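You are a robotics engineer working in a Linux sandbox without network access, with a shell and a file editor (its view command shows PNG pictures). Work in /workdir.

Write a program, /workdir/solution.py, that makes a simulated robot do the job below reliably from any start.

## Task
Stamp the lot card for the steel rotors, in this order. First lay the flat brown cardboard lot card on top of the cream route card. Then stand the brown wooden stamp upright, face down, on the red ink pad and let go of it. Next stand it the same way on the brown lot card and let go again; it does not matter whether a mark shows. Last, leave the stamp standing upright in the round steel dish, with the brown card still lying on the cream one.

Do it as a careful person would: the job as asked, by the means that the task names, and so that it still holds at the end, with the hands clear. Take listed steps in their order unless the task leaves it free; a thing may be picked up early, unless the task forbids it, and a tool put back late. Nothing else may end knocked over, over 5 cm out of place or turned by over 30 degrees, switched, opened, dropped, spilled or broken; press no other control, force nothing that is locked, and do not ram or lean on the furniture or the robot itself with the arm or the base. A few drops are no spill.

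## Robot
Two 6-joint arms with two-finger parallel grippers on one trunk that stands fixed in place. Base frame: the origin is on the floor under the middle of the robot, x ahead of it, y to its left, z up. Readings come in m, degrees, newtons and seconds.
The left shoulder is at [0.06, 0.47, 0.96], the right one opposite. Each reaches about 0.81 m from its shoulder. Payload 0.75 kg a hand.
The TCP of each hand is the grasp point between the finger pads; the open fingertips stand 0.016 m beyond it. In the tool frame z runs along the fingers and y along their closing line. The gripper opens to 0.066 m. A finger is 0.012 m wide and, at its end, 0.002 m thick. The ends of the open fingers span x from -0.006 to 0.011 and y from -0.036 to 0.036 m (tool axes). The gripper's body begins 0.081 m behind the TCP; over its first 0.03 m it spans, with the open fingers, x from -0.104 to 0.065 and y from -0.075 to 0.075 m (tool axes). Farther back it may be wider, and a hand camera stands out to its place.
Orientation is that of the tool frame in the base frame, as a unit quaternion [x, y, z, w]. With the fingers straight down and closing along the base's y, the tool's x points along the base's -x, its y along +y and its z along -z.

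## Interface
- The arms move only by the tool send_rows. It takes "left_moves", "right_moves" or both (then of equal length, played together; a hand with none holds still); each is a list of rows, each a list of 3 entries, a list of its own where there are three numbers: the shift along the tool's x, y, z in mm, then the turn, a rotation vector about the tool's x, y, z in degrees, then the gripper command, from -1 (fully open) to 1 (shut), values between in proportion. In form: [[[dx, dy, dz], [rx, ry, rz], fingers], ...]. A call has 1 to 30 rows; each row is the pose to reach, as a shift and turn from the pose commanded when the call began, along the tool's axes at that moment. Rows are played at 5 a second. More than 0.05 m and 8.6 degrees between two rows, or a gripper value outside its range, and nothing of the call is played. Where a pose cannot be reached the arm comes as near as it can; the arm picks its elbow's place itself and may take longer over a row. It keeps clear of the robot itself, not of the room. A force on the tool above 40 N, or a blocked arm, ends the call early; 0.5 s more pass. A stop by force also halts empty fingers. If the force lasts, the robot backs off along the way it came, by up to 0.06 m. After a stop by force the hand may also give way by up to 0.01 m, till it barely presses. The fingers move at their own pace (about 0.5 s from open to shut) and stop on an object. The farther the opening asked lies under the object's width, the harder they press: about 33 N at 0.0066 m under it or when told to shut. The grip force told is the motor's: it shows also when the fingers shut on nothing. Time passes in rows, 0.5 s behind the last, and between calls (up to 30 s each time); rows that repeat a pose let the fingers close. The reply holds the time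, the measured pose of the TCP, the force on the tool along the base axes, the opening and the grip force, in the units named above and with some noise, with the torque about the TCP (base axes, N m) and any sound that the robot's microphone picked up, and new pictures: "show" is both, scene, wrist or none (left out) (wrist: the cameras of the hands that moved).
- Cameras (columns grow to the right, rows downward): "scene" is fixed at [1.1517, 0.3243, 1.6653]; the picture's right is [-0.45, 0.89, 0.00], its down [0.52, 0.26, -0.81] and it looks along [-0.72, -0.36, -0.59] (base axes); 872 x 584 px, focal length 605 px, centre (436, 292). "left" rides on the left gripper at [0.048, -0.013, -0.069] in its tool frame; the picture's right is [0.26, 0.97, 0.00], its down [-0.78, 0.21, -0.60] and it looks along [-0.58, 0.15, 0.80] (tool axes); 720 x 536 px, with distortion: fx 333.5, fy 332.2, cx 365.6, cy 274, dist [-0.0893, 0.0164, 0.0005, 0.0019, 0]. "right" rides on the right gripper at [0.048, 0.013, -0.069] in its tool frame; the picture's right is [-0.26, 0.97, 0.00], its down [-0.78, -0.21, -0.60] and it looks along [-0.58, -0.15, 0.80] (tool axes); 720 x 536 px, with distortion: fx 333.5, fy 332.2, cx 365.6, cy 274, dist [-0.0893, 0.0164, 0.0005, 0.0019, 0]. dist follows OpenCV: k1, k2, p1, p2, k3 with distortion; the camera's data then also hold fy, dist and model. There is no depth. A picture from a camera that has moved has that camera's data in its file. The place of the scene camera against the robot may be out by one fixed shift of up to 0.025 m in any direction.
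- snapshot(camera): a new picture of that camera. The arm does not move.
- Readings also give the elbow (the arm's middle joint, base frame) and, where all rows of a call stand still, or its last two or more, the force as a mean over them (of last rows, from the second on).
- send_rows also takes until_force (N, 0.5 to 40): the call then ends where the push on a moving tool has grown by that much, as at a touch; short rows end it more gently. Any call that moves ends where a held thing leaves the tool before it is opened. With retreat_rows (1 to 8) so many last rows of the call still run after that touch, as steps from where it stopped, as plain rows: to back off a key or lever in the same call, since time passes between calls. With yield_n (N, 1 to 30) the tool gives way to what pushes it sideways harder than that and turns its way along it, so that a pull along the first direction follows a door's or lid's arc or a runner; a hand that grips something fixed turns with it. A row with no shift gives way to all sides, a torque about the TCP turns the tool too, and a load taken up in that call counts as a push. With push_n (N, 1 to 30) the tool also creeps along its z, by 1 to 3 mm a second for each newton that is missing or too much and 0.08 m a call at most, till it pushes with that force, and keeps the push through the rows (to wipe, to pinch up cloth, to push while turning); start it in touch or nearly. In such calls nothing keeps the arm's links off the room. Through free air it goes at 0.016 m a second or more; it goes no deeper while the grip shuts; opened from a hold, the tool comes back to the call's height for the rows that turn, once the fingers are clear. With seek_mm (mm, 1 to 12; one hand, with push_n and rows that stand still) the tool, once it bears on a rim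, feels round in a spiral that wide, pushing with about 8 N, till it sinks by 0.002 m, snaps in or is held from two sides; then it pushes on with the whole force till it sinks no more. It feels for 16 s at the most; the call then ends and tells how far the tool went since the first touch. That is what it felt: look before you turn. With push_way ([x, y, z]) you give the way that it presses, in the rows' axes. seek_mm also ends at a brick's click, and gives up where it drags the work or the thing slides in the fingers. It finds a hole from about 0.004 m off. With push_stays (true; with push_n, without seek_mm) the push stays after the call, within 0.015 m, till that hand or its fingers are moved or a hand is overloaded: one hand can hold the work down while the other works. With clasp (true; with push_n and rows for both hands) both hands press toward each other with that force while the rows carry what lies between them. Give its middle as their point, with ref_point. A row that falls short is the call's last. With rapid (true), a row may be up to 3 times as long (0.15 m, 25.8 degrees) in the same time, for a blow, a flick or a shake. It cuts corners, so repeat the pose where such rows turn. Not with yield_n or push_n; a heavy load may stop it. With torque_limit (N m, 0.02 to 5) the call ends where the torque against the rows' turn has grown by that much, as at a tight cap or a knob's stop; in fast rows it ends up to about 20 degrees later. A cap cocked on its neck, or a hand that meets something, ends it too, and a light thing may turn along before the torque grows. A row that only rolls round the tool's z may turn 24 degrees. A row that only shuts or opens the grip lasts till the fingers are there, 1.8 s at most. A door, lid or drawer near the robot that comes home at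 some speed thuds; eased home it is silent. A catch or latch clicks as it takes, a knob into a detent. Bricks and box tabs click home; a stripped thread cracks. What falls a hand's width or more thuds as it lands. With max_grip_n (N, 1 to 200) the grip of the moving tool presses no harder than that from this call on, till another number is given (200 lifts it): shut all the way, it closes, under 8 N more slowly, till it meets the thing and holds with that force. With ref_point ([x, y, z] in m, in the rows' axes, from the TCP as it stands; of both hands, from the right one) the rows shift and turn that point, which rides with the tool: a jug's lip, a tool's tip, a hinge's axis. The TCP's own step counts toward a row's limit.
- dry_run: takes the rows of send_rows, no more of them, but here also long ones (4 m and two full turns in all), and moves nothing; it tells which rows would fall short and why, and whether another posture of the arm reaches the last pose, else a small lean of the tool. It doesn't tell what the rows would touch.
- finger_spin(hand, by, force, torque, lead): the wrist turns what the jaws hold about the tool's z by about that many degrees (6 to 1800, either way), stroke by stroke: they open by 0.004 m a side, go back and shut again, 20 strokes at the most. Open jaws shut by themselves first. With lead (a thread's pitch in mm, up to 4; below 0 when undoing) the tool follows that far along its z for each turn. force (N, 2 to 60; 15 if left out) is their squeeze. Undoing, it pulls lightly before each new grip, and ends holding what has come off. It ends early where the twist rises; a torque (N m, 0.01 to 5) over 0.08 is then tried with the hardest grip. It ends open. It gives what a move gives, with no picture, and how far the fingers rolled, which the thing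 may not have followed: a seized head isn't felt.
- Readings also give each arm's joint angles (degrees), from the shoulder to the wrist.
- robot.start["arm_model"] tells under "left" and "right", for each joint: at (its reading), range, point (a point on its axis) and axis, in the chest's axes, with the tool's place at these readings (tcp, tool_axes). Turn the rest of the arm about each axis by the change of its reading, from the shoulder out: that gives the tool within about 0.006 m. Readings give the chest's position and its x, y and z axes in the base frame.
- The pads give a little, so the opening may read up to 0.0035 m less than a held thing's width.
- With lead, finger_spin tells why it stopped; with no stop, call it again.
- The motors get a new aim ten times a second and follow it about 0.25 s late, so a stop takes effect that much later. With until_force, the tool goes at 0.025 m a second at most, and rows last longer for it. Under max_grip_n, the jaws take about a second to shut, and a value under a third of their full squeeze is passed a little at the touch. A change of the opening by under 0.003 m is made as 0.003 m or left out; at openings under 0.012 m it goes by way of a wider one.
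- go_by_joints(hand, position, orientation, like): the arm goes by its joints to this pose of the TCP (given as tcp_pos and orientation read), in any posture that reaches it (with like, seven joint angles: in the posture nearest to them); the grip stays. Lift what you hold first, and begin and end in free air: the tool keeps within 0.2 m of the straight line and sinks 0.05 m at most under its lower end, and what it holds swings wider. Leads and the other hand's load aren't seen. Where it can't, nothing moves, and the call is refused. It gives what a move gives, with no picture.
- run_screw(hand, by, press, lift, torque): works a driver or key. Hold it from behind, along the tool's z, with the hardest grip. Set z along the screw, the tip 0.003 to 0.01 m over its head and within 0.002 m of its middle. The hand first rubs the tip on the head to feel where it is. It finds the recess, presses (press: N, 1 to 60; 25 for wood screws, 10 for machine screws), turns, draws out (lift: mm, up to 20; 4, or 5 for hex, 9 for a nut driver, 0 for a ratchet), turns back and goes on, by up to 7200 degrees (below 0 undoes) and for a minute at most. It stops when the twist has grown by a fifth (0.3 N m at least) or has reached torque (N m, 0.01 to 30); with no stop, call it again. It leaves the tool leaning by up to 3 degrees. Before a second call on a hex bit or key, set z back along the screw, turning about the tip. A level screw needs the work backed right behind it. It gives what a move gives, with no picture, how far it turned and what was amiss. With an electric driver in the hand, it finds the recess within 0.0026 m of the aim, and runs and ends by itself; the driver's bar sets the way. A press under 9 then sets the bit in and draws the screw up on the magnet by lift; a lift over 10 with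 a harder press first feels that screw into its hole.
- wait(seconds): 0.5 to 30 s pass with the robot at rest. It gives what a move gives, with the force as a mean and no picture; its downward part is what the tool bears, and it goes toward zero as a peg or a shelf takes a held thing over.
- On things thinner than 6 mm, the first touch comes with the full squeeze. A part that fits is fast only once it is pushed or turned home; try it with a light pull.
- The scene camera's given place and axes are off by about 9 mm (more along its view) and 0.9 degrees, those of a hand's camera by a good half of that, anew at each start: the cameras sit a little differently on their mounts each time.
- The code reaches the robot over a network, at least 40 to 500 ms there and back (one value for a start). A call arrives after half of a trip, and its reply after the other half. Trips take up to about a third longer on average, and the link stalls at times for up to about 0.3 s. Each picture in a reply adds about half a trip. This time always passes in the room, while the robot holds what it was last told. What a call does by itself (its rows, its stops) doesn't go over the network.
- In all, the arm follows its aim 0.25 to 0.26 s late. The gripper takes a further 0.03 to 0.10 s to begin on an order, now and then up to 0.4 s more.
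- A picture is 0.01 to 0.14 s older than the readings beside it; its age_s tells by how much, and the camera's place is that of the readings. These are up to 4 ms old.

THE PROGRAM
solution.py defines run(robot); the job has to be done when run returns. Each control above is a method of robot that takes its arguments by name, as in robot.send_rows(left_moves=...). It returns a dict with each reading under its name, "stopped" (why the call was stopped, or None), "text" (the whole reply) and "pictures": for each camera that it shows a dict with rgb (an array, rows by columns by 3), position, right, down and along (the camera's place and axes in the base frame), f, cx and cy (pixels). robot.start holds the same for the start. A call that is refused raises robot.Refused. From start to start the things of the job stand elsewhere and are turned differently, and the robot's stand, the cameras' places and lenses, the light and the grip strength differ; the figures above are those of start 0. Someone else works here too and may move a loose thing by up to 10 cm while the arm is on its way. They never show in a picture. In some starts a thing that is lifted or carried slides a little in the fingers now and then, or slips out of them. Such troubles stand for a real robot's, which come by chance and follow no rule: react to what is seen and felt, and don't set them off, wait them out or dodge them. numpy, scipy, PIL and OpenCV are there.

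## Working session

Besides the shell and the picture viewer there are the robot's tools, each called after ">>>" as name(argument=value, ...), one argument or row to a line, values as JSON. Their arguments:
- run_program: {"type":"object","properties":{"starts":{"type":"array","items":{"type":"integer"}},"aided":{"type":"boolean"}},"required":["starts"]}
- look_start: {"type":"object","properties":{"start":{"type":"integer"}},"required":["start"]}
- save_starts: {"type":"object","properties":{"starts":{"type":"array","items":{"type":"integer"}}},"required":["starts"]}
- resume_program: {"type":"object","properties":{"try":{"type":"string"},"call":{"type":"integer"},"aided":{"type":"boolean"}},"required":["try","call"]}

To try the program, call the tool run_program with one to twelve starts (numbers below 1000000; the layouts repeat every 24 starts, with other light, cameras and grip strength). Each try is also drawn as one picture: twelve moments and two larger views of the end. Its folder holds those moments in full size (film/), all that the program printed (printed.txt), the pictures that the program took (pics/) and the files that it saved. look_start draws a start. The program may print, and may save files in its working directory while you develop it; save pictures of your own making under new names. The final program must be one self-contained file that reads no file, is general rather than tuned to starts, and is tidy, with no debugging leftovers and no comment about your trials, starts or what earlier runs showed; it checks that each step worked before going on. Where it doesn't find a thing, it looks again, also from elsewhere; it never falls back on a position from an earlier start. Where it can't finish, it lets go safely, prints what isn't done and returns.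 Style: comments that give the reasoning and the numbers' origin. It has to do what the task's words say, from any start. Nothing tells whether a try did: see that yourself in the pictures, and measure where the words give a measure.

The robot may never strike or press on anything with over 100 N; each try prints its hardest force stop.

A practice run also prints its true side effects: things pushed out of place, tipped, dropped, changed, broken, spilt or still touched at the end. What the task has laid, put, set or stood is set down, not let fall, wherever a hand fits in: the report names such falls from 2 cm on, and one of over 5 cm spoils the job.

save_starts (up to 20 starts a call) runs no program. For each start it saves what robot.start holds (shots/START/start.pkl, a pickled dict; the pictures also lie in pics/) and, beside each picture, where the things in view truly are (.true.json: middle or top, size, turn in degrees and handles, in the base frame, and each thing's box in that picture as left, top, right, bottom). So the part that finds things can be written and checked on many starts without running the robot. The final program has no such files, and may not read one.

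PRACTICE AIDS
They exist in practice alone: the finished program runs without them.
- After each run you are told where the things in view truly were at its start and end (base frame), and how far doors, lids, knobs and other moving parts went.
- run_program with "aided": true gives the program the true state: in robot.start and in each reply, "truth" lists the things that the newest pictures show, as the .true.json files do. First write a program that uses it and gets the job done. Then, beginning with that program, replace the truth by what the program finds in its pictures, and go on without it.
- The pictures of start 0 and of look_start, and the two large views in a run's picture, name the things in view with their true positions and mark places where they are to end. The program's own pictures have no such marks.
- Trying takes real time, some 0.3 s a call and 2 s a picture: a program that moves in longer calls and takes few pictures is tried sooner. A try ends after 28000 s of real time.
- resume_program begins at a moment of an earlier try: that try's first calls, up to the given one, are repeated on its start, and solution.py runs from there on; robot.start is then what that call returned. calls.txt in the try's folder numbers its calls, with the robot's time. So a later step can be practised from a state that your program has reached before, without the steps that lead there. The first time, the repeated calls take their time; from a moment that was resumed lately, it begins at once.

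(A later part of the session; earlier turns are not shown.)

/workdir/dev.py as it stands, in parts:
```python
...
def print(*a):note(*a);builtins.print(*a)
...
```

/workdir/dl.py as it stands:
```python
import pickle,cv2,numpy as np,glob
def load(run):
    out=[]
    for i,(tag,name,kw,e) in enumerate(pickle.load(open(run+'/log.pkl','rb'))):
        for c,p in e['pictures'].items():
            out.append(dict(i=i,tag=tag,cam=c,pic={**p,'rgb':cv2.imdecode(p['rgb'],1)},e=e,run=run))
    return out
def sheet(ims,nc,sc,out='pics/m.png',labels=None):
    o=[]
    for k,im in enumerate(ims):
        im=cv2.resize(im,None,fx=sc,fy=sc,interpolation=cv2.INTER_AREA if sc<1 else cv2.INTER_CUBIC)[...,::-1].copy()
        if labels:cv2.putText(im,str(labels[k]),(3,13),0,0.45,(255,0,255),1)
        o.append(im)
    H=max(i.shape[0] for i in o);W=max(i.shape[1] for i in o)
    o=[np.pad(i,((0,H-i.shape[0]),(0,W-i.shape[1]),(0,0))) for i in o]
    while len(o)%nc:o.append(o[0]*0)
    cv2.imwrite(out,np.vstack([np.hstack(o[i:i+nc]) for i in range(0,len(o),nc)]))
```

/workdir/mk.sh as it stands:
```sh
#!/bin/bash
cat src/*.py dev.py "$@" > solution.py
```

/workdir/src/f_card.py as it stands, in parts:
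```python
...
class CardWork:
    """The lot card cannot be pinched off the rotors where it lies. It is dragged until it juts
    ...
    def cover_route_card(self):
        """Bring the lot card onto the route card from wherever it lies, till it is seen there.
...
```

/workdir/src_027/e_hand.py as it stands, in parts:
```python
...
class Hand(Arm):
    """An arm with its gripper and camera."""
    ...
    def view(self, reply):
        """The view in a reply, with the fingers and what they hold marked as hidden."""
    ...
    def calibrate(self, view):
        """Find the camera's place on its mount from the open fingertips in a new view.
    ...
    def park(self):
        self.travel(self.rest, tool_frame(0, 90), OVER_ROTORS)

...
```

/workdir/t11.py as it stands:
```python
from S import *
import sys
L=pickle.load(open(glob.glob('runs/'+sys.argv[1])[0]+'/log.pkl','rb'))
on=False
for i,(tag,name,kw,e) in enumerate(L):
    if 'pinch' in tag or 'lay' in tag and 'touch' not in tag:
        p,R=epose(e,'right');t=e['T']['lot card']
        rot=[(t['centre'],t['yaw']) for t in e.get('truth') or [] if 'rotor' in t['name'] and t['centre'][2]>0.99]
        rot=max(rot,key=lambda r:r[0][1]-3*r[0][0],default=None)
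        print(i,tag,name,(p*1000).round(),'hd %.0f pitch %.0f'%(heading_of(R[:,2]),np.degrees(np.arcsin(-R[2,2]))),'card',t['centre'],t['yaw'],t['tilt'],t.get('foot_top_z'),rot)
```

View /workdir/runs/028_start92023/film.png

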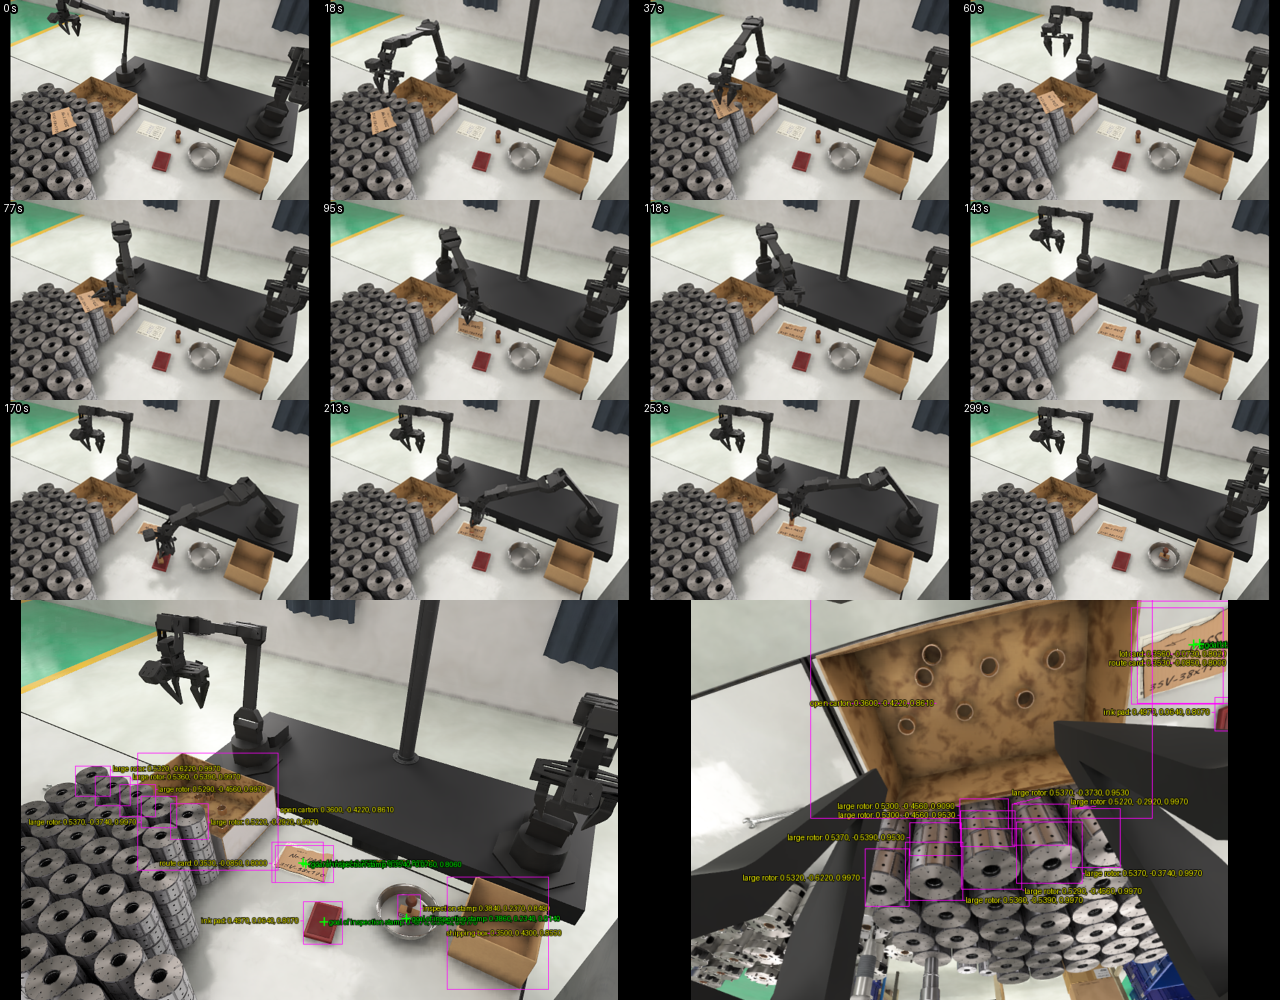

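```bash
cd /workdir; cat S.py | head -60; python t11.py 028_start600014 | cut -c1-150; cat runs/028_start600014/notes.txt | cut -c1-170
```

```text
import glob
for f in sorted(glob.glob('/workdir/src/*.py')):exec(compile(open(f).read(),f,'exec'))
from dl import *
np.set_printoptions(precision=4,suppress=True,linewidth=170)
def epose(e,h):return np.array(e[h+'_tcp_pos']),Rotation.from_quat(e[h+'_orientation']).as_matrix()
class FR:
    start=pickle.load(open('/workdir/shots/0/start.pkl','rb'))
def views(run,caltags=('start','surveyA','surveyB','surveyR','rotorsA','survey')):
    D=load(run);eyes={h:Hand(FR,h) for h in('left','right')}
    for d in D:
        if d['cam']=='scene':d['v']=View(d['pic'],np.array(d['pic']['position']));continue
        y=eyes[d['cam']];y.read(d['e']);r={'pictures':{d['cam']:d['pic']}}
        if 'mount' in d['e']:y.mount=d['e']['mount'];y.held=d['e']['held']
        elif d['tag'] in caltags:y.calibrate(y.view(r))
        d['v']=y.view(r);d['mount']=y.mount;d['R']=y.R;d['p']=y.p
    return D
def tpos(d,n):
    t=d['e']['T'][n];return np.array(t.get('centre',t.get('top'))),t['yaw']
def over(v,pts=None,hid=True):
    im=v.rgb.copy()
    if hid:im[v.hidden&~grow(v.hidden,-2)]=(0,255,255)
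    if pts is not None:
        for u in v.pixels(pts):cv2.circle(im,tuple(u.round().astype(int)),1,(0,255,0),-1)
    return im
37 pinch/travel send_rows [ 466. -385. 1140.] hd -37 pitch 55 card [0.558, -0.434, 1.02] -93.0 0 [1.018, 1.021] ([0.572, -0.391, 0.997], -57.0)
38 pinch/move send_rows [ 426. -386. 1115.] hd -38 pitch 31 card [0.558, -0.434, 1.02] -93.0 0 [1.018, 1.021] ([0.572, -0.391, 0.997], -57.0)
39 pinch snapshot [ 426. -386. 1115.] hd -38 pitch 31 card [0.558, -0.434, 1.02] -93.0 0 [1.018, 1.021] ([0.572, -0.391, 0.997], -57.0)
40 pinch/move send_rows [ 479. -376. 1090.] hd -35 pitch -6 card [0.558, -0.434, 1.02] -93.0 0 [1.018, 1.021] ([0.572, -0.391, 0.997], -57.0)
41 pinch/move send_rows [ 481. -376. 1032.] hd -36 pitch -7 card [0.558, -0.434, 1.02] -93.0 0 [1.018, 1.021] ([0.572, -0.391, 0.997], -57.0)
42 pinch/move send_rows [ 505. -394. 1030.] hd -35 pitch -7 card [0.558, -0.434, 1.02] -93.0 0 [1.018, 1.021] ([0.572, -0.391, 0.997], -57.0)
43 pinch/move send_rows [ 516. -402. 1030.] hd -35 pitch -7 card [0.558, -0.434, 1.02] -93.0 0 [1.018, 1.021] ([0.572, -0.391, 0.997], -57.0)
44 pinch/move send_rows [ 527. -410. 1030.] hd -35 pitch -6 card [0.558, -0.434, 1.02] -93.0 0 [1.018, 1.021] ([0.572, -0.391, 0.997], -57.0)
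45 pinch/set_fingers send_rows [ 528. -410. 1030.] hd -35 pitch -6 card [0.558, -0.435, 1.022] -93.0 3 [1.016, 1.028] ([0.572, -0.391, 0.997], -57.0)
46 lay/move send_rows [ 527. -410. 1065.] hd -35 pitch -6 card [0.558, -0.433, 1.056] -92.0 3 [1.048, 1.063] ([0.572, -0.391, 0.997], -57.0)
47 lay/move send_rows [ 538. -410. 1065.] hd -35 pitch -6 card [0.569, -0.434, 1.056] -92.0 3 [1.049, 1.062] ([0.572, -0.391, 0.997], -57.0)
48 lay/move send_rows [ 538. -305. 1065.] hd -35 pitch -7 card [0.573, -0.328, 1.054] -92.0 3 [1.047, 1.061] ([0.572, -0.391, 0.997], -57.0)
49 lay/travel send_rows [ 434. -213.  971.] hd 8 pitch 70 card [0.438, -0.19, 0.946] -71.0 72 [0.838, 1.053] ([0.572, -0.391, 0.997], -57.0)
50 lay snapshot [ 434. -213.  971.] hd 8 pitch 70 card [0.438, -0.19, 0.945] -71.0 72 [0.838, 1.053] ([0.572, -0.391, 0.997], -57.0)
51 lay/move send_rows [ 419. -203.  915.] hd 9 pitch 70 card [0.423, -0.181, 0.888] -70.0 72 [0.781, 0.996] ([0.572, -0.391, 0.997], -57.0)
60 lay/set_fingers send_rows [ 419. -202.  869.] hd 11 pitch 70 card [0.411, -0.181, 0.834] -59.0 49 [0.749, 0.918] ([0.572, -0.391, 0.997], -57.0)
61 lay/move send_rows [ 399. -205.  837.] hd 11 pitch 70 card [0.404, -0.182, 0.817] -48.0 21 [0.777, 0.858] ([0.572, -0.391, 0.997], -57.0)
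62 lay/move send_rows [ 374. -209.  836.] hd 10 pitch 70 card [0.404, -0.182, 0.802] -45.0 0 [0.8, 0.803] ([0.572, -0.391, 0.997], -57.0)
63 lay/move send_rows [ 371. -210.  955.] hd 10 pitch 70 card [0.404, -0.182, 0.802] -45.0 0 [0.8, 0.803] ([0.572, -0.391, 0.997], -57.0)
 #4 seek_route_card/survey route 0.60 err(25 -20) dyaw 2 lean(0.0 0.0) rise 0 true [ 0.4   -0.185  0.8  ] -84.0 0
 #6 seek_on_rotors/survey lot c 0.77 err(-5 -5) dyaw -33 lean(3.2 2.0) rise 1 true [ 0.709 -0.454  1.02 ] -90.0 0
 #8 study lot c 0.97 err(-4 -2) dyaw -35 lean(4.4 0.7) rise 5 true [ 0.709 -0.454  1.02 ] -90.0 0
 #8 plan_drag (array([-0.1513,  0.0218,  0.    ]), 0)
 #10 drag lot c 0.98 err(-2 7) dyaw -33 lean(4.9 0.7) rise 3 true [ 0.709 -0.454  1.02 ] -90.0 0
 #15 touch 1.0424 off [0. 2. 6.] z 1.0408
  SHIFT 16 lot card [ 0.709 -0.454  1.02 ] [ 0.686 -0.453  1.02 ] -91.0 0
  SHIFT 17 lot card [ 0.686 -0.453  1.02 ] [ 0.663 -0.45   1.02 ] -91.0 0
  SHIFT 18 lot card [ 0.663 -0.45   1.02 ] [ 0.638 -0.446  1.02 ] -91.0 0
  SHIFT 19 lot card [ 0.638 -0.446  1.02 ] [ 0.613 -0.442  1.02 ] -92.0 0
  SHIFT 20 lot card [ 0.613 -0.442  1.02 ] [ 0.587 -0.439  1.02 ] -91.0 0
 #23 study lot c 0.95 err(-4 -5) dyaw -34 lean(4.4 0.9) rise 5 true [ 0.586 -0.438  1.02 ] -91.0 0
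 #23 plan_drag (array([-0.0293,  0.0038,  0.    ]), 0)
 #25 drag lot c 0.62 err(-10 -9) dyaw -32 lean(1.4 -0.6) rise -5 true [ 0.586 -0.438  1.02 ] -91.0 0
 #32 touch 1.0429 off [ 1. -1. -2.] z 1.0401
  SHIFT 33 lot card [ 0.587 -0.439  1.02 ] [ 0.559 -0.435  1.02 ] -93.0 0
 #36 study lot c 0.89 err(-4 -5) dyaw -34 lean(4.7 0.9) rise 5 true [ 0.558 -0.434  1.02 ] -93.0 0
 #39 pinch lot c 0.93 err(3 15) dyaw -32 lean(4.5 4.8) rise -7 true [ 0.558 -0.434  1.02 ] -93.0 0
 #45 fingers 0.0 0.0022
 #45 pinch (array([-0.0087,  0.    ,  0.0335]), np.float64(0.0))
  SHIFT 46 lot card [ 0.558 -0.435  1.022] [ 0.558 -0.433  1.056] -92.0 3
  SHIFT 47 lot card [ 0.558 -0.433  1.056] [ 0.569 -0.434  1.056] -92.0 3
  SHIFT 48 lot card [ 0.569 -0.434  1.056] [ 0.573 -0.328  1.054] -92.0 3
  SHIFT 49 lot card [ 0.573 -0.328  1.054] [ 0.438 -0.19   0.946] -71.0 72
 #50 lay route 0.69 err(10 -11) dyaw 4 lean(0.0 0.0) rise 0 true [ 0.4   -0.185  0.8  ] -84.0 0
  SHIFT 51 lot card [ 0.438 -0.19   0.945] [ 0.423 -0.181  0.888] -70.0 72
  SHIFT 52 lot card [ 0.423 -0.181  0.888] [ 0.423 -0.18   0.863] -70.0 72
  SHIFT 53 lot card [ 0.423 -0.18   0.863] [ 0.424 -0.181  0.859] -70.0 72
 #59 touch 0.8729 off [ 0.  2. -2.] z 0.8717
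  SHIFT 60 lot card [ 0.426 -0.181  0.845] [ 0.411 -0.181  0.834] -59.0 49
 #60 fingers 0.066 0.066
  SHIFT 61 lot card [ 0.411 -0.181  0.834] [ 0.404 -0.182  0.817] -48.0 21
  SHIFT 62 lot card [ 0.404 -0.182  0.817] [ 0.404 -0.182  0.802] -45.0 0
 #65 seek_on_table lot c 0.98 err(5 -5) dyaw -32 lean(2.4 2.0) rise 7 true [ 0.404 -0.182  0.802] -45.0 0
 #65 seek_on_table route none true [ 0.402 -0.185  0.8  ] -84.0 0
 #68 sweep/survey ink p 0.91 err(16 22) dyaw 1 lean(-0.1 -1.7) rise 28 true [0.52  0.06  0.807] -55.0 0
 #68 sweep/survey dish 0.87 err(6 21) dyaw 2 lean(0.2 -1.8) rise 11 true [0.357 0.151 0.814] -2.0 None
 #68 sweep/survey lot c 0.96 err(14 8) dyaw -32 lean(-0.8 -1.3) rise 22 true [ 0.404 -0.182  0.802] -45.0 0
 #68 sweep/survey inspe 0.85 err(2 19) dyaw -57 lean(0.2 -0.0) rise 20 true [ 0.407 -0.046  0.835] 64.0 0
 #70 sweep/survey ink p 0.95 err(8 25) dyaw 2 lean(0.7 -1.4) rise 17 true [0.52  0.06  0.807] -55.0 0
 #70 sweep/survey dish 0.87 err(-14 11) dyaw 2 lean(-1.1 0.6) rise 5 true [0.357 0.151 0.814] -2.0 None
 #70 sweep/survey lot c 0.97 err(10 9) dyaw -31 lean(-0.1 -1.2) rise 13 true [ 0.404 -0.182  0.802] -45.0 0
 #70 sweep/survey inspe 0.94 err(3 13) dyaw -68 lean(-0.3 -0.7) rise 9 true [ 0.407 -0.046  0.835] 64.0 0
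 cand left pad -21.0 [(-55, 70, 25), (-39, 70, 39)]
 cand right pad 12.0 [(41, 30, 16), (39, 30, 30)]
 #72 locate ink p 0.98 err(7 6) dyaw 3 lean(-0.4 -2.8) rise 8 true [0.52  0.06  0.807] -55.0 0
 #74 locate inspe 0.96 err(13 9) dyaw -59 lean(-0.9 -3.0) rise 5 true [ 0.407 -0.046  0.835] 64.0 0
 plan left pad -19.5 [(-55, 65, 25), (-41, 65, 39)]
 #76 take inspe 0.96 err(10 4) dyaw -66 lean(-1.3 -3.5) rise 4 true [ 0.407 -0.046  0.835] 64.0 0
 #78 take inspe 0.97 err(8 5) dyaw -64 lean(-1.7 -4.2) rise 2 true [ 0.407 -0.046  0.835] 64.0 0
 #80 take inspe 0.97 err(7 6) dyaw -56 lean(-2.2 -4.6) rise 1 true [ 0.407 -0.046  0.835] 64.0 0
 #81 fingers 0.0 0.0231
  SHIFT 82 inspection stamp [ 0.408 -0.046  0.835] [ 0.408 -0.045  0.904] 65.0 1
  SHIFT 84 inspection stamp [ 0.408 -0.045  0.904] [ 0.464 -0.007  0.908] 78.0 1
 #85 carry/sight ink p 0.99 err(9 21) dyaw 2 lean(4.0 -5.5) rise -1 true [0.52  0.06  0.807] -55.0 0
 #85 carry/sight ink p 0.99 err(9 21) dyaw 2 lean(4.0 -5.4) rise -1 true [0.52  0.06  0.807] -55.0 0
  SHIFT 86 inspection stamp [ 0.464 -0.006  0.908] [0.519 0.07  0.882] 78.0 1
  SHIFT 87 inspection stamp [0.519 0.07  0.882] [0.522 0.068 0.868] 78.0 0
  SHIFT 88 inspection stamp [0.522 0.068 0.868] [0.522 0.068 0.864] 78.0 0
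 #96 touch 0.8691 off [ 3. -2. -2.] z 0.8684
 #97 fingers 0.066 0.0658
 #101 stands_on/locate inspe 0.93 err(7 9) dyaw -82 lean(0.0 -2.6) rise 5 true [0.523 0.068 0.849] 78.0 0
 #101 stands_on/locate ink p 0.97 err(9 9) dyaw 3 lean(0.2 -0.5) rise 4 true [0.52  0.06  0.807] -55.0 0
margin 30
 cand left card -8.5 [(-40, 45, 40), (-61, 45, 29)]
 cand right card 5.5 [(39, 35, 37), (35, 35, 26)]
 #103 locate lot c 0.97 err(14 14) dyaw -30 lean(-0.3 -2.8) rise 3 true [ 0.404 -0.182  0.802] -45.0 0
 #105 locate inspe 0.94 err(6 8) dyaw -76 lean(-0.0 -2.3) rise 5 true [0.523 0.068 0.849] 78.0 0
 plan left card -8.5 [(-40, 45, 40), (-61, 45, 29)]
 #107 take inspe 0.95 err(13 6) dyaw -75 lean(-0.9 -4.7) rise 2 true [0.523 0.068 0.849] 78.0 0
 #109 take inspe 0.97 err(12 5) dyaw -77 lean(-1.3 -5.9) rise 3 true [0.523 0.068 0.849] 78.0 0
 #111 take inspe 0.91 err(9 6) dyaw 84 lean(-1.3 -5.9) rise 3 true [0.523 0.068 0.849] 78.0 0
 #112 fingers 0.0 0.0227
  SHIFT 113 inspection stamp [0.523 0.068 0.849] [0.524 0.069 0.904] 79.0 0
  SHIFT 115 inspection stamp [0.524 0.069 0.904] [ 0.437 -0.036  0.939] 58.0 15
 #116 carry/sight lot c 0.98 err(10 3) dyaw -31 lean(0.5 -3.3) rise 7 true [ 0.404 -0.182  0.802] -45.0 0
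 #116 carry/sight lot c 0.98 err(10 3) dyaw -31 lean(0.5 -3.3) rise 7 true [ 0.404 -0.182  0.802] -45.0 0
  SHIFT 117 inspection stamp [ 0.437 -0.036  0.939] [ 0.385 -0.142  0.872] 58.0 2
  SHIFT 118 inspection stamp [ 0.385 -0.142  0.872] [ 0.385 -0.144  0.857] 57.0 2
  SHIFT 122 inspection stamp [ 0.384 -0.144  0.848] [ 0.384 -0.144  0.844] 57.0 2
 #126 touch 0.8607 off [-0. -2. -1.] z 0.8580
 #127 fingers 0.066 0.066
 #131 stands_on/locate inspe 0.95 err(11 13) dyaw -59 lean(-0.6 -0.6) rise 5 true [ 0.383 -0.146  0.838] 57.0 0
 #131 stands_on/locate lot c 0.94 err(14 15) dyaw -31 lean(0.6 -1.8) rise 0 true [ 0.405 -0.183  0.802] -45.0 0
margin 29
 cand left dish 20.9 [(-61, 45, 29), (13, 45, 2)]
 cand right dish -14.0 [(25, 50, 29), (66, 50, 40)]
 #136 locate dish 0.93 err(5 11) dyaw 2 lean(3.1 4.4) rise 5 true [0.357 0.151 0.814] -2.0 None
 #138 locate inspe 0.95 err(6 1) dyaw -47 lean(2.7 2.6) rise 4 true [ 0.383 -0.146  0.838] 57.0 0
 plan right dish -7.5 [(25, 45, 29), (65, 45, 37)]
 #140 take inspe 0.75 err(16 28) dyaw -50 lean(4.4 0.1) rise 3 true [ 0.383 -0.146  0.838] 57.0 0
 #142 take inspe 0.85 err(4 16) dyaw -63 lean(1.9 -2.2) rise -2 true [ 0.383 -0.146  0.838] 57.0 0
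 #144 take inspe 0.76 err(-1 15) dyaw 89 lean(2.6 -2.1) rise -2 true [ 0.383 -0.146  0.838] 57.0 0
 #146 fingers 0.0 0.0224
  SHIFT 147 inspection stamp [ 0.384 -0.147  0.839] [ 0.382 -0.145  0.904] 58.0 1
  SHIFT 149 inspection stamp [ 0.382 -0.145  0.904] [0.357 0.028 0.947] 107.0 29
 #150 carry/sight dish 0.88 err(2 1) dyaw 2 lean(-2.7 3.2) rise 28 true [0.357 0.151 0.814] -2.0 None
 #150 carry/sight dish 0.88 err(2 1) dyaw 2 lean(-2.7 3.2) rise 28 true [0.357 0.151 0.814] -2.0 None
  SHIFT 151 inspection stamp [0.357 0.029 0.947] [0.353 0.136 0.888] 100.0 4
  SHIFT 152 inspection stamp [0.353 0.136 0.888] [0.354 0.136 0.873] 100.0 4
  SHIFT 156 inspection stamp [0.354 0.135 0.864] [0.354 0.135 0.86 ] 100.0 4
 #162 touch 0.8689 off [-0.  2. -6.] z 0.8642
 #163 fingers 0.066 0.066
 #167 stands_on/locate inspe 0.88 err(12 12) dyaw 87 lean(3.2 0.6) rise -2 true [0.353 0.137 0.849] 100.0 0
 #167 stands_on/locate dish 0.90 err(3 7) dyaw 2 lean(-1.2 2.0) rise -2 true [0.357 0.151 0.814] -2.0 None
margin 55
 #170 seek_on_table lot c 0.98 err(5 -4) dyaw -32 lean(2.5 1.8) rise 7 true [ 0.405 -0.184  0.802] -45.0 0
 #170 seek_on_table route none true [ 0.403 -0.187  0.8  ] -84.0 0
The job is done.
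```

```bash
cd /workdir; ls shots/0 shots/0/pics; python - <<'EOF'
import json,glob
for f in glob.glob('shots/0/pics/*scene*.true.json'):
    T=json.load(open(f))
    T=T if isinstance(T,list) else T.get('things',T)
    for t in T:
        if 'rotor' in t['name'] or 'bush' in t['name']:continue
        print(t)
EOF
```

```text
shots/0:
pics
start.pkl

shots/0/pics:
000_left.json
000_left.png
000_left.true.json
000_right.json
000_right.png
000_right.true.json
000_scene.json
000_scene.png
000_scene.true.json
{'name': 'lot card', 'centre': [0.709, -0.404, 1.02], 'size': [0.166, 0.155, 0.003], 'yaw': -90.0, 'tilt': 0, 'foot_top_z': [1.018, 1.021], 'box': [113, 313, 191, 385]}
{'name': 'route card', 'centre': [0.4, -0.135, 0.8], 'size': [0.14, 0.1, 0.0], 'yaw': -84.0, 'tilt': 0, 'foot_top_z': [0.8, 0.8], 'box': [353, 355, 435, 405]}
{'name': 'inspection stamp', 'centre': [0.324, 0.05, 0.835], 'size': [0.048, 0.028, 0.07], 'yaw': -155.0, 'tilt': 0, 'foot_top_z': [0.8, 0.87], 'box': [487, 355, 503, 392]}
{'name': 'ink pad', 'centre': [0.489, 0.005, 0.807], 'size': [0.1, 0.07, 0.014], 'yaw': -115.0, 'tilt': 0, 'foot_top_z': [0.8, 0.814], 'box': [406, 405, 469, 459]}
{'name': 'dish', 'top': [0.42, 0.2, 0.814], 'size': [0.094, 0.094], 'yaw': -1.0}
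{'name': 'shipping box', 'centre': [0.4, 0.38, 0.855], 'size': [0.16, 0.16, 0.11], 'yaw': -90.0, 'tilt': 0, 'foot_top_z': [0.8, 0.91], 'box': [599, 383, 728, 529]}
{'name': 'right parts cupboard door', 'centre': [0.329, 0.818, 0.92], 'handles': [[0.28, 0.984, 1.05]], 'moves': 'turns', 'axis': [0.0, 0.0, 1.0], 'pivot': [0.32, 0.606, 0.92], 'now': 0.0, 'shut_open': [0.0, 105.0]}
{'name': 'open carton', 'centre': [0.41, -0.472, 0.861], 'size': [0.36, 0.24, 0.122], 'yaw': -90.0, 'tilt': 0, 'foot_top_z': [0.8, 0.922], 'box': [172, 242, 357, 395]}
```

```bash
cd /workdir; cat > e12.py <<'EOF'
def test(robot):
    left,hand=Hand(robot,'left'),Hand(robot,'right');left.other,hand.other=hand,left
    hand.calibrate(hand.view(robot.start));W=CardWork(hand)
    k=int(abs(robot.start['right_tcp_pos'][0])*1e4)%4
    import os,re
    k=[np.array(o) for o in((0.055,0,0),(-0.06,0,0),(0.02,-0.055,0),(0.10,0,0))][SEL(robot)]
    print('offset',k)
    lp=W.lay_pose
    def lay_pose(m,s):
        p,R,h=lp(m,s);return p+k,R,h
    W.lay_pose=lay_pose
    try:W.cover_route_card();print('ok')
    except Trouble as t:print(t)
    hand.park()
def SEL(robot):
    t=[t for t in robot.start['truth'] if t['name']=='route card'][0]['centre']
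    return int(round((t[1]+0.185)/0.05))%4
EOF
./mk.sh e12.py; python - <<'EOF'
import json,glob
for s in range(24):
    f=glob.glob('shots/%d/pics/*scene*.true.json'%s)
    if not f:continue
    T=json.load(open(f[0]));T=T if isinstance(T,list) else T.get('things',T)
    d={t['name']:t.get('centre',t.get('top')) for t in T}
    print(s,[d.get(n,[0,0])[:2] for n in('route card','inspection stamp','ink pad','dish')])
EOF
```

```text
0 [[0.4, -0.135], [0.324, 0.05], [0.489, 0.005], [0.42, 0.2]]
1 [[0.35, 0.015], [0.336, 0.171], [0.481, 0.051], [0.446, 0.312]]
2 [[0.35, 0.015], [0.349, 0.129], [0.462, 0.069], [0.352, 0.325]]
3 [[0.35, -0.085], [0.31, 0.075], [0.483, 0.027], [0.41, 0.259]]
4 [[0.4, -0.135], [0.34, 0.07], [0.498, -0.02], [0.444, 0.201]]
5 [[0.4, -0.135], [0.309, 0.02], [0.427, 0.021], [0.501, 0.16]]
6 [[0.35, -0.085], [0.3, 0.021], [0.492, 0.014], [0.411, 0.226]]
7 [[0.35, -0.085], [0.339, 0.074], [0.497, 0.065], [0.386, 0.234]]
8 [[0.35, 0.015], [0.41, 0.132], [0.492, 0.106], [0.397, 0.3]]
9 [[0.35, 0.015], [0.299, 0.136], [0.396, 0.14], [0.431, 0.309]]
10 [[0.35, -0.085], [0.352, 0.063], [0.495, 0.023], [0.415, 0.241]]
11 [[0.35, -0.035], [0.3, 0.122], [0.417, 0.1], [0.391, 0.259]]
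12 [[0.35, -0.135], [0.285, 0.04], [0.406, 0.006], [0.397, 0.188]]
13 [[0.35, 0.015], [0.26, 0.159], [0.409, 0.169], [0.34, 0.306]]
14 [[0.4, -0.185], [0.407, -0.046], [0.52, 0.06], [0.357, 0.151]]
15 [[0.35, 0.015], [0.255, 0.184], [0.49, 0.063], [0.386, 0.338]]
16 [[0.4, -0.185], [0.383, -0.023], [0.493, -0.066], [0.523, 0.125]]
17 [[0.4, -0.135], [0.336, 0.06], [0.522, -0.009], [0.363, 0.191]]
18 [[0.35, -0.085], [0.321, 0.066], [0.477, 0.022], [0.402, 0.239]]
19 [[0.35, -0.185], [0.355, -0.083], [0.471, -0.079], [0.381, 0.132]]
20 [[0.35, -0.035], [0.34, 0.065], [0.47, 0.031], [0.386, 0.258]]
21 [[0.35, -0.135], [0.335, -0.023], [0.444, 0.004], [0.386, 0.174]]
22 [[0.35, -0.085], [0.277, 0.104], [0.477, 0.031], [0.458, 0.241]]
23 [[0.35, -0.135], [0.281, 0.007], [0.477, -0.042], [0.472, 0.124]]
```

>>> run_program(
  starts=[14,0,7,11],
  aided=true,
)

```text
start 14: the program ran to its end; ended at 145 s after 87 calls; force stops 0; side effects: route card was pushed out of place; picture: runs/029_start14/film.png
truly, at the start (base frame, m): lot card middle [0.709, -0.454, 1.02], turned -90.0 degrees; route card middle [0.4, -0.185, 0.8], turned -84.0 degrees; inspection stamp middle [0.407, -0.046, 0.835], turned 64.0 degrees; ink pad middle [0.52, 0.06, 0.807], turned -55.0 degrees; dish top [0.357, 0.151, 0.814], turned -2.0 degrees; shipping box middle [0.4, 0.33, 0.855], turned -90.0 degrees; scored bush middle [0.326, -0.582, 0.814], turned -90.0 degrees; bronze bush middle [0.353, -0.602, 0.814], turned -90.0 degrees; large rotor middle [0.582, -0.722, 0.997], turned -85.0 degrees; bronze bush middle [0.42, -0.652, 0.814], turned -90.0 degrees; large rotor middle [0.587, -0.639, 0.997], turned -72.0 degrees; open carton middle [0.411, -0.522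, 0.861], turned -90.0 degrees; large rotor middle [0.582, -0.722, 0.953], turned -81.0 degrees; bronze bush middle [0.359, -0.502, 0.814], turned -90.0 degrees; large rotor middle [0.579, -0.556, 0.997], turned -82.0 degrees; right parts cupboard door middle [0.329, 0.768, 0.92], turned to 0.0 degrees (shut 0.0, open 105.0)
truly, at the end (base frame, m): lot card middle [0.403, -0.186, 0.802], turned -35.0 degrees; route card middle [0.336, -0.196, 0.8], turned -76.0 degrees; inspection stamp middle [0.407, -0.046, 0.835], turned 64.0 degrees; ink pad middle [0.52, 0.06, 0.807], turned -55.0 degrees; dish top [0.357, 0.151, 0.814], turned -2.0 degrees; large rotor middle [0.572, -0.391, 0.997], turned -57.0 degrees; large rotor middle [0.587, -0.474, 0.997], turned -60.0 degrees; large rotor middle [0.579, -0.556, 0.997], turned -82.0 degrees; large rotor middle [0.572, -0.391, 0.953], turned -86.0 degrees; open carton middle [0.411, -0.522, 0.861], turned -90.0 degrees; large rotor middle [0.587, -0.473, 0.953], turned -88.0 degrees; bronze bush middle [0.359, -0.502, 0.814], turned -90.0 degrees; bronze bush middle [0.368, -0.402, 0.814], turned -90.0 degrees; shipping box middle [0.4, 0.33, 0.855], turned -90.0 degrees; large rotor middle [0.58, -0.556, 0.953], turned -72.0 degrees; bronze bush middle [0.418, -0.452, 0.814], turned -90.0 degrees
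truly, parts that move: right parts cupboard door turns from 0 (shut) to 105 (open) degrees: 0 at the start, 0 to 0 on the way, 0 at the end
offset [0.055 0.    0.   ]
ok

start 0: the program ran to its end; ended at 264 s after 133 calls; force stops 0; side effects: route card was pushed out of place; ink pad was pushed out of place; picture: runs/029_start0/film.png
truly, at the start (base frame, m): lot card middle [0.709, -0.404, 1.02], turned -90.0 degrees; route card middle [0.4, -0.135, 0.8], turned -84.0 degrees; inspection stamp middle [0.324, 0.05, 0.835], turned -155.0 degrees; ink pad middle [0.489, 0.005, 0.807], turned -115.0 degrees; dish top [0.42, 0.2, 0.814], turned -1.0 degrees; shipping box middle [0.4, 0.38, 0.855], turned -90.0 degrees; scored bush middle [0.325, -0.532, 0.814], turned -90.0 degrees; bronze bush middle [0.353, -0.552, 0.814], turned -90.0 degrees; large rotor middle [0.582, -0.672, 0.997], turned -85.0 degrees; bronze bush middle [0.42, -0.602, 0.814], turned -90.0 degrees; right parts cupboard door middle [0.329, 0.818, 0.92], turned to 0.0 degrees (shut 0.0, open 105.0); large rotor middle [0.586, -0.589, 0.997], turned -72.0 degrees; large rotor middle [0.582, -0.672, 0.953], turned -81.0 degrees; open carton middle [0.41, -0.472, 0.861], turned -90.0 degrees
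truly, at the end (base frame, m): lot card middle [0.634, 0.008, 0.802], turned 18.0 degrees; route card middle [0.652, 0.092, 0.8], turned -21.0 degrees; inspection stamp middle [0.324, 0.05, 0.835], turned -155.0 degrees; ink pad middle [0.5, 0.065, 0.807], turned -88.0 degrees; dish top [0.42, 0.2, 0.814], turned -1.0 degrees; large rotor middle [0.579, -0.506, 0.997], turned -82.0 degrees; large rotor middle [0.587, -0.424, 0.997], turned -60.0 degrees; large rotor middle [0.572, -0.341, 0.997], turned -57.0 degrees; open carton middle [0.41, -0.472, 0.861], turned -90.0 degrees; large rotor middle [0.58, -0.506, 0.953], turned -72.0 degrees; shipping box middle [0.4, 0.38, 0.855], turned -90.0 degrees; large rotor middle [0.586, -0.589, 0.997], turned -72.0 degrees; bronze bush middle [0.359, -0.452, 0.814], turned -90.0 degrees; large rotor middle [0.587, -0.423, 0.953], turned -88.0 degrees; scored bush middle [0.325, -0.532, 0.814], turned -90.0 degrees; large rotor middle [0.572, -0.341, 0.953], turned -86.0 degrees
truly, parts that move: right parts cupboard door turns from 0 (shut) to 105 (open) degrees: 0 at the start, 0 to 0 on the way, 0 at the end
offset [-0.06  0.    0.  ]
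the lot card is out of reach

start 7: the program ran to its end; ended at 277 s after 139 calls; force stops 0; side effects: route card was pushed out of place; picture: runs/029_start7/film.png
truly, at the start (base frame, m): lot card middle [0.659, -0.354, 1.02], turned -90.0 degrees; route card middle [0.35, -0.085, 0.8], turned -84.0 degrees; inspection stamp middle [0.339, 0.074, 0.835], turned 31.0 degrees; ink pad middle [0.497, 0.065, 0.807], turned -167.0 degrees; dish top [0.386, 0.234, 0.814], turned 62.0 degrees; shipping box middle [0.35, 0.43, 0.855], turned -90.0 degrees; large rotor middle [0.532, -0.622, 0.997], turned -85.0 degrees; large rotor middle [0.532, -0.622, 0.953], turned -81.0 degrees; large rotor middle [0.537, -0.539, 0.997], turned -72.0 degrees; large rotor middle [0.537, -0.539, 0.953], turned -56.0 degrees; bronze bush middle [0.37, -0.552, 0.814], turned -90.0 degrees; large rotor middle [0.532, -0.621, 0.909], turned -70.0 degrees; bronze bush middle [0.303, -0.502, 0.814], turned -90.0 degrees; scored bush middle [0.276, -0.482, 0.814], turned -90.0 degrees; large rotor middle [0.529, -0.456, 0.997], turned -82.0 degrees; large rotor middle [0.537, -0.539, 0.909], turned -84.0 degrees
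truly, at the end (base frame, m): lot card middle [0.308, 0.093, 0.802], turned -42.0 degrees; route card middle [0.279, 0.12, 0.8], turned -82.0 degrees; inspection stamp middle [0.299, 0.205, 0.835], turned 8.0 degrees; ink pad middle [0.497, 0.065, 0.807], turned -167.0 degrees; dish top [0.386, 0.234, 0.814], turned 62.0 degrees; large rotor middle [0.529, -0.456, 0.997], turned -82.0 degrees; large rotor middle [0.537, -0.374, 0.997], turned -60.0 degrees; large rotor middle [0.537, -0.539, 0.997], turned -72.0 degrees; large rotor middle [0.53, -0.456, 0.953], turned -72.0 degrees; large rotor middle [0.522, -0.291, 0.997], turned -57.0 degrees; large rotor middle [0.537, -0.373, 0.953], turned -88.0 degrees; shipping box middle [0.35, 0.43, 0.855], turned -90.0 degrees; large rotor middle [0.537, -0.539, 0.953], turned -56.0 degrees; large rotor middle [0.532, -0.622, 0.997], turned -85.0 degrees; open carton middle [0.361, -0.422, 0.861], turned -90.0 degrees; large rotor middle [0.53, -0.456, 0.909], turned -69.0 degrees
offset [ 0.02  -0.055  0.   ]
the lot card would not go onto the route card

start 11: the program ran to its end; ended at 261 s after 117 calls; force stops 0; side effects: route card tipped; route card on the floor; route card was pushed out of place; route card was dropped, not set down; picture: runs/029_start11/film.png
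truly, at the start (base frame, m): lot card middle [0.659, -0.304, 1.02], turned -90.0 degrees; route card middle [0.35, -0.035, 0.8], turned -84.0 degrees; inspection stamp middle [0.3, 0.122, 0.835], turned -113.0 degrees; ink pad middle [0.417, 0.1, 0.807], turned -87.0 degrees; dish top [0.391, 0.259, 0.814], turned -81.0 degrees; large rotor middle [0.532, -0.572, 0.997], turned -85.0 degrees; large rotor middle [0.532, -0.572, 0.953], turned -81.0 degrees; large rotor middle [0.537, -0.489, 0.997], turned -72.0 degrees; large rotor middle [0.532, -0.571, 0.909], turned -70.0 degrees; large rotor middle [0.537, -0.489, 0.953], turned -56.0 degrees; steel parts dish middle [0.391, 0.259, 0.821], turned -81.0 degrees; bronze bush middle [0.37, -0.502, 0.814], turned -90.0 degrees; bronze bush middle [0.303, -0.452, 0.814], turned -90.0 degrees; large rotor middle [0.617, -0.576, 0.997], turned -78.0 degrees; large rotor middle [0.529, -0.406, 0.997], turned -82.0 degrees; scored bush middle [0.276, -0.432, 0.814], turned -90.0 degrees
truly, at the end (base frame, m): lot card middle [0.241, -0.107, 0.801], turned -53.0 degrees; route card middle [0.35, -0.098, 0.0], turned -73.0 degrees; inspection stamp middle [0.3, 0.122, 0.835], turned -113.0 degrees; ink pad middle [0.417, 0.1, 0.807], turned -87.0 degrees; dish top [0.391, 0.259, 0.814], turned -81.0 degrees; large rotor middle [0.529, -0.406, 0.997], turned -82.0 degrees; large rotor middle [0.537, -0.489, 0.997], turned -72.0 degrees; large rotor middle [0.532, -0.572, 0.997], turned -85.0 degrees; large rotor middle [0.53, -0.406, 0.953], turned -72.0 degrees; large rotor middle [0.537, -0.324, 0.997], turned -60.0 degrees; large rotor middle [0.537, -0.489, 0.953], turned -56.0 degrees; shipping box middle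 [0.35, 0.48, 0.855], turned -90.0 degrees; large rotor middle [0.532, -0.572, 0.953], turned -81.0 degrees; open carton middle [0.36, -0.374, 0.861], turned -89.0 degrees; large rotor middle [0.537, -0.323, 0.953], turned -88.0 degrees; large rotor middle [0.53, -0.406, 0.909], turned -69.0 degrees
offset [0.1 0.  0. ]
ok
```

```bash
cd /workdir; cat > t15.py <<'EOF'
from S import *
n=0
for r in sorted(glob.glob('runs/0*')):
    try:L=pickle.load(open(r+'/log.pkl','rb'))
    except Exception:continue
    if not L or 'T' not in L[0][3]:continue
    n+=1;out=[]
    for i in range(1,len(L)):
        a,b=L[i-1][3],L[i][3]
        for k in('lot card','inspection stamp','ink pad','dish','route card'):
            if k in a.get('T',{}) and k in b.get('T',{}):
                p,q=(np.array(u['T'][k].get('centre',u['T'][k].get('top'))) for u in(a,b))
                d=min(np.linalg.norm(np.array(u[h+'_tcp_pos'])-x) for u in(a,b) for h in('left','right') for x in(p,q))
                if np.linalg.norm(p-q)>0.008 and d>0.075:out.append((i,L[i][0],k,p,q,round(d,3)))
        for h in('left','right'):
            w0,w1=a[h+'_gripper_width'],b[h+'_gripper_width']
            if 'set_fingers' not in L[i][0] and 'carry' in L[i][0] and w0<0.03 and abs(w1-w0)>0.0008:out.append((i,L[i][0],'width',w0,w1))
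    if out:print(r,*out[:4],sep='\n   ')
print(n)
EOF
python t15.py; grep -v "^ cand" runs/029_start11/notes.txt | sed -n '/pinch (/,$p' | cut -c1-150 | head -60
```

```text
 #43 pinch (array([-0.0015,  0.    ,  0.0328]), np.float64(0.0))
  SHIFT 44 lot card [ 0.503 -0.285  1.02 ] [ 0.503 -0.286  1.056] -79.0 2
  SHIFT 45 lot card [ 0.503 -0.286  1.056] [ 0.512 -0.286  1.057] -78.0 2
  SHIFT 46 lot card [ 0.512 -0.286  1.057] [ 0.509 -0.132  1.062] -80.0 3
  SHIFT 47 lot card [ 0.509 -0.132  1.062] [ 0.465 -0.032  0.94 ] -70.0 67
 #48 test/lay route 0.50 err(-11 8) dyaw -2 lean(0.0 0.0) rise 0 true [ 0.35  -0.035  0.8  ] -84.0 0
  SHIFT 49 lot card [ 0.465 -0.032  0.939] [ 0.465 -0.027  0.87 ] -70.0 67
  SHIFT 50 lot card [ 0.465 -0.027  0.87 ] [ 0.464 -0.025  0.85 ] -69.0 67
 #53 touch 0.8869 off [0. 2. 9.] z 0.8826
  SHIFT 54 lot card [ 0.465 -0.023  0.846] [ 0.454 -0.025  0.834] -60.0 49
 #54 fingers 0.066 0.0661
  SHIFT 55 lot card [ 0.454 -0.025  0.834] [ 0.451 -0.026  0.801] -50.0 0
  SHIFT 55 route card [ 0.35  -0.035  0.8  ] [ 0.345 -0.085  0.8  ] -83.0 0
 #59 test/seek_on_table lot c 0.98 err(1 -11) dyaw -37 lean(-1.2 -2.9) rise 6 true [ 0.451 -0.026  0.801] -50.0 0
 #59 test/seek_on_table route 0.59 err(-1 -5) dyaw -1 lean(-1.2 -2.9) rise 6 true [ 0.345 -0.085  0.8  ] -83.0 0
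 #61 test/drag lot c 0.98 err(2 -2) dyaw -38 lean(-2.1 -3.0) rise 4 true [ 0.451 -0.026  0.801] -50.0 0
 #66 touch 0.8223 off [-1.  1.  6.] z 0.8220
  SHIFT 67 lot card [ 0.453 -0.024  0.801] [ 0.437 -0.031  0.801] -50.0 0
  SHIFT 68 lot card [ 0.437 -0.031  0.801] [ 0.417 -0.041  0.801] -50.0 0
  SHIFT 68 route card [ 0.343 -0.086  0.8  ] [ 0.327 -0.092  0.8  ] -79.0 0
  SHIFT 69 lot card [ 0.417 -0.041  0.801] [ 0.397 -0.049  0.801] -49.0 0
  SHIFT 69 route card [ 0.327 -0.092  0.8  ] [ 0.306 -0.098  0.8  ] -78.0 0
  SHIFT 70 lot card [ 0.397 -0.049  0.801] [ 0.378 -0.059  0.801] -48.0 0
  SHIFT 70 route card [ 0.306 -0.098  0.8  ] [ 0.287 -0.105  0.8  ] -77.0 0
  SHIFT 71 lot card [ 0.378 -0.059  0.801] [ 0.356 -0.068  0.801] -47.0 0
  SHIFT 71 route card [ 0.287 -0.105  0.8  ] [ 0.266 -0.113  0.8  ] -76.0 0
 #74 test/seek_on_table lot c 0.98 err(2 -1) dyaw -38 lean(-0.3 -3.3) rise 4 true [ 0.356 -0.068  0.801] -47.0 0
 #74 test/seek_on_table route 0.45 err(1 5) dyaw -4 lean(-0.3 -3.3) rise 4 true [ 0.265 -0.113  0.8  ] -76.0 0
 #76 test/drag lot c 0.99 err(1 -1) dyaw -38 lean(-1.2 -3.2) rise 4 true [ 0.356 -0.068  0.801] -47.0 0
 #81 touch 0.8219 off [-1. -0.  6.] z 0.8217
  SHIFT 82 lot card [ 0.357 -0.066  0.801] [ 0.34  -0.074  0.801] -47.0 0
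  SHIFT 82 route card [ 0.265 -0.113  0.8  ] [ 0.249 -0.118  0.8  ] -76.0 0
  SHIFT 83 lot card [ 0.34  -0.074  0.801] [ 0.33  -0.08   0.801] -48.0 0
  SHIFT 83 route card [ 0.249 -0.118  0.8  ] [ 0.238 -0.121  0.8  ] -77.0 0
  SHIFT 85 lot card [ 0.33  -0.082  0.801] [ 0.329 -0.086  0.801] -51.0 0
 #88 test/seek_on_table lot c 0.98 err(2 -7) dyaw -38 lean(-0.5 -3.2) rise 4 true [ 0.329 -0.086  0.801] -51.0 0
 #88 test/seek_on_table route 0.45 err(-1 0) dyaw -3 lean(-0.5 -3.2) rise 4 true [ 0.235 -0.123  0.8  ] -81.0 0
 #90 test/drag lot c 0.99 err(2 -3) dyaw -38 lean(-1.8 -3.1) rise 4 true [ 0.329 -0.086  0.801] -51.0 0
 #95 touch 0.822 off [-1. -1.  6.] z 0.8217
  SHIFT 99 route card [ 0.23  -0.125  0.8  ] [ 0.226 -0.126  0.8  ] -88.0 0
  SHIFT 100 route card [ 0.226 -0.126  0.8  ] [ 0.345 -0.097  0.009] -72.0 175
  SHIFT 101 route card [ 0.345 -0.097  0.009] [ 0.35  -0.098  0.   ] -73.0 180
 #102 test/seek_on_table lot c 0.98 err(2 -10) dyaw -37 lean(-0.5 -3.1) rise 5 true [ 0.326 -0.09   0.801] -56.0 0
 #102 test/seek_on_table route none true [ 0.35  -0.098  0.   ] -73.0 180
 #104 test/drag lot c 0.98 err(2 -3) dyaw -38 lean(-1.9 -2.8) rise 4 true [ 0.326 -0.09   0.801] -56.0 0
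 #109 touch 0.8221 off [-1. -1.  6.] z 0.8216
  SHIFT 110 lot card [ 0.327 -0.089  0.801] [ 0.311 -0.091  0.801] -55.0 0
  SHIFT 111 lot card [ 0.311 -0.091  0.801] [ 0.289 -0.095  0.801] -54.0 0
  SHIFT 112 lot card [ 0.289 -0.095  0.801] [ 0.267 -0.1    0.801] -53.0 0
  SHIFT 113 lot card [ 0.267 -0.1    0.801] [ 0.243 -0.105  0.802] -53.0 3
 #116 test/seek_on_table lot c 0.98 err(2 -5) dyaw -37 lean(-1.0 -3.6) rise 5 true [ 0.241 -0.107  0.801] -53.0 0
 #116 test/seek_on_table route none true [ 0.35  -0.098  0.   ] -73.0 180
okTraceback (most recent call last):
  File "/workdir/t15.py", line 6, in <module>
    if not L or 'T' not in L[0][3]:continue
                           ~~~~^^^
IndexError: tuple index out of range
```

```bash
cd /workdir; sed -i "s/if not L or 'T' not in L\[0\]\[3\]:continue/if not L or len(L[0])<4 or 'T' not in L[0][3]:continue/" t15.py; python t15.py | cut -c1-200
```

```text
runs/020_start12
   (113, 'carry/move', 'width', 0.0225, 0.0236)
   (115, 'carry/sight/travel', 'width', 0.0236, 0.0226)
runs/029_start0
   (73, 'test/drag', 'ink pad', array([0.494, 0.011, 0.807]), array([0.5  , 0.019, 0.807]), np.float64(0.185))
   (86, 'test/drag', 'ink pad', array([0.504, 0.031, 0.807]), array([0.505, 0.041, 0.807]), np.float64(0.155))
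   (98, 'test/drag', 'ink pad', array([0.505, 0.048, 0.807]), array([0.502, 0.06 , 0.807]), np.float64(0.147))
   (99, 'test/drag', 'route card', array([ 0.598, -0.044,  0.8  ]), array([ 0.614, -0.026,  0.8  ]), np.float64(0.077))
runs/029_start11
   (55, 'test/lay/move', 'route card', array([ 0.35 , -0.035,  0.8  ]), array([ 0.345, -0.085,  0.8  ]), np.float64(0.088))
   (68, 'test/drag', 'route card', array([ 0.343, -0.086,  0.8  ]), array([ 0.327, -0.092,  0.8  ]), np.float64(0.086))
   (69, 'test/drag', 'route card', array([ 0.327, -0.092,  0.8  ]), array([ 0.306, -0.098,  0.8  ]), np.float64(0.079))
   (70, 'test/drag', 'route card', array([ 0.306, -0.098,  0.8  ]), array([ 0.287, -0.105,  0.8  ]), np.float64(0.077))
runs/029_start7
   (85, 'test/drag', 'inspection stamp', array([0.339, 0.074, 0.835]), array([0.337, 0.084, 0.835]), np.float64(0.121))
   (86, 'test/drag', 'inspection stamp', array([0.337, 0.084, 0.835]), array([0.333, 0.104, 0.835]), np.float64(0.104))
   (97, 'test/drag', 'inspection stamp', array([0.333, 0.106, 0.835]), array([0.331, 0.128, 0.835]), np.float64(0.104))
   (98, 'test/drag', 'inspection stamp', array([0.331, 0.128, 0.835]), array([0.327, 0.147, 0.835]), np.float64(0.106))
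73
```

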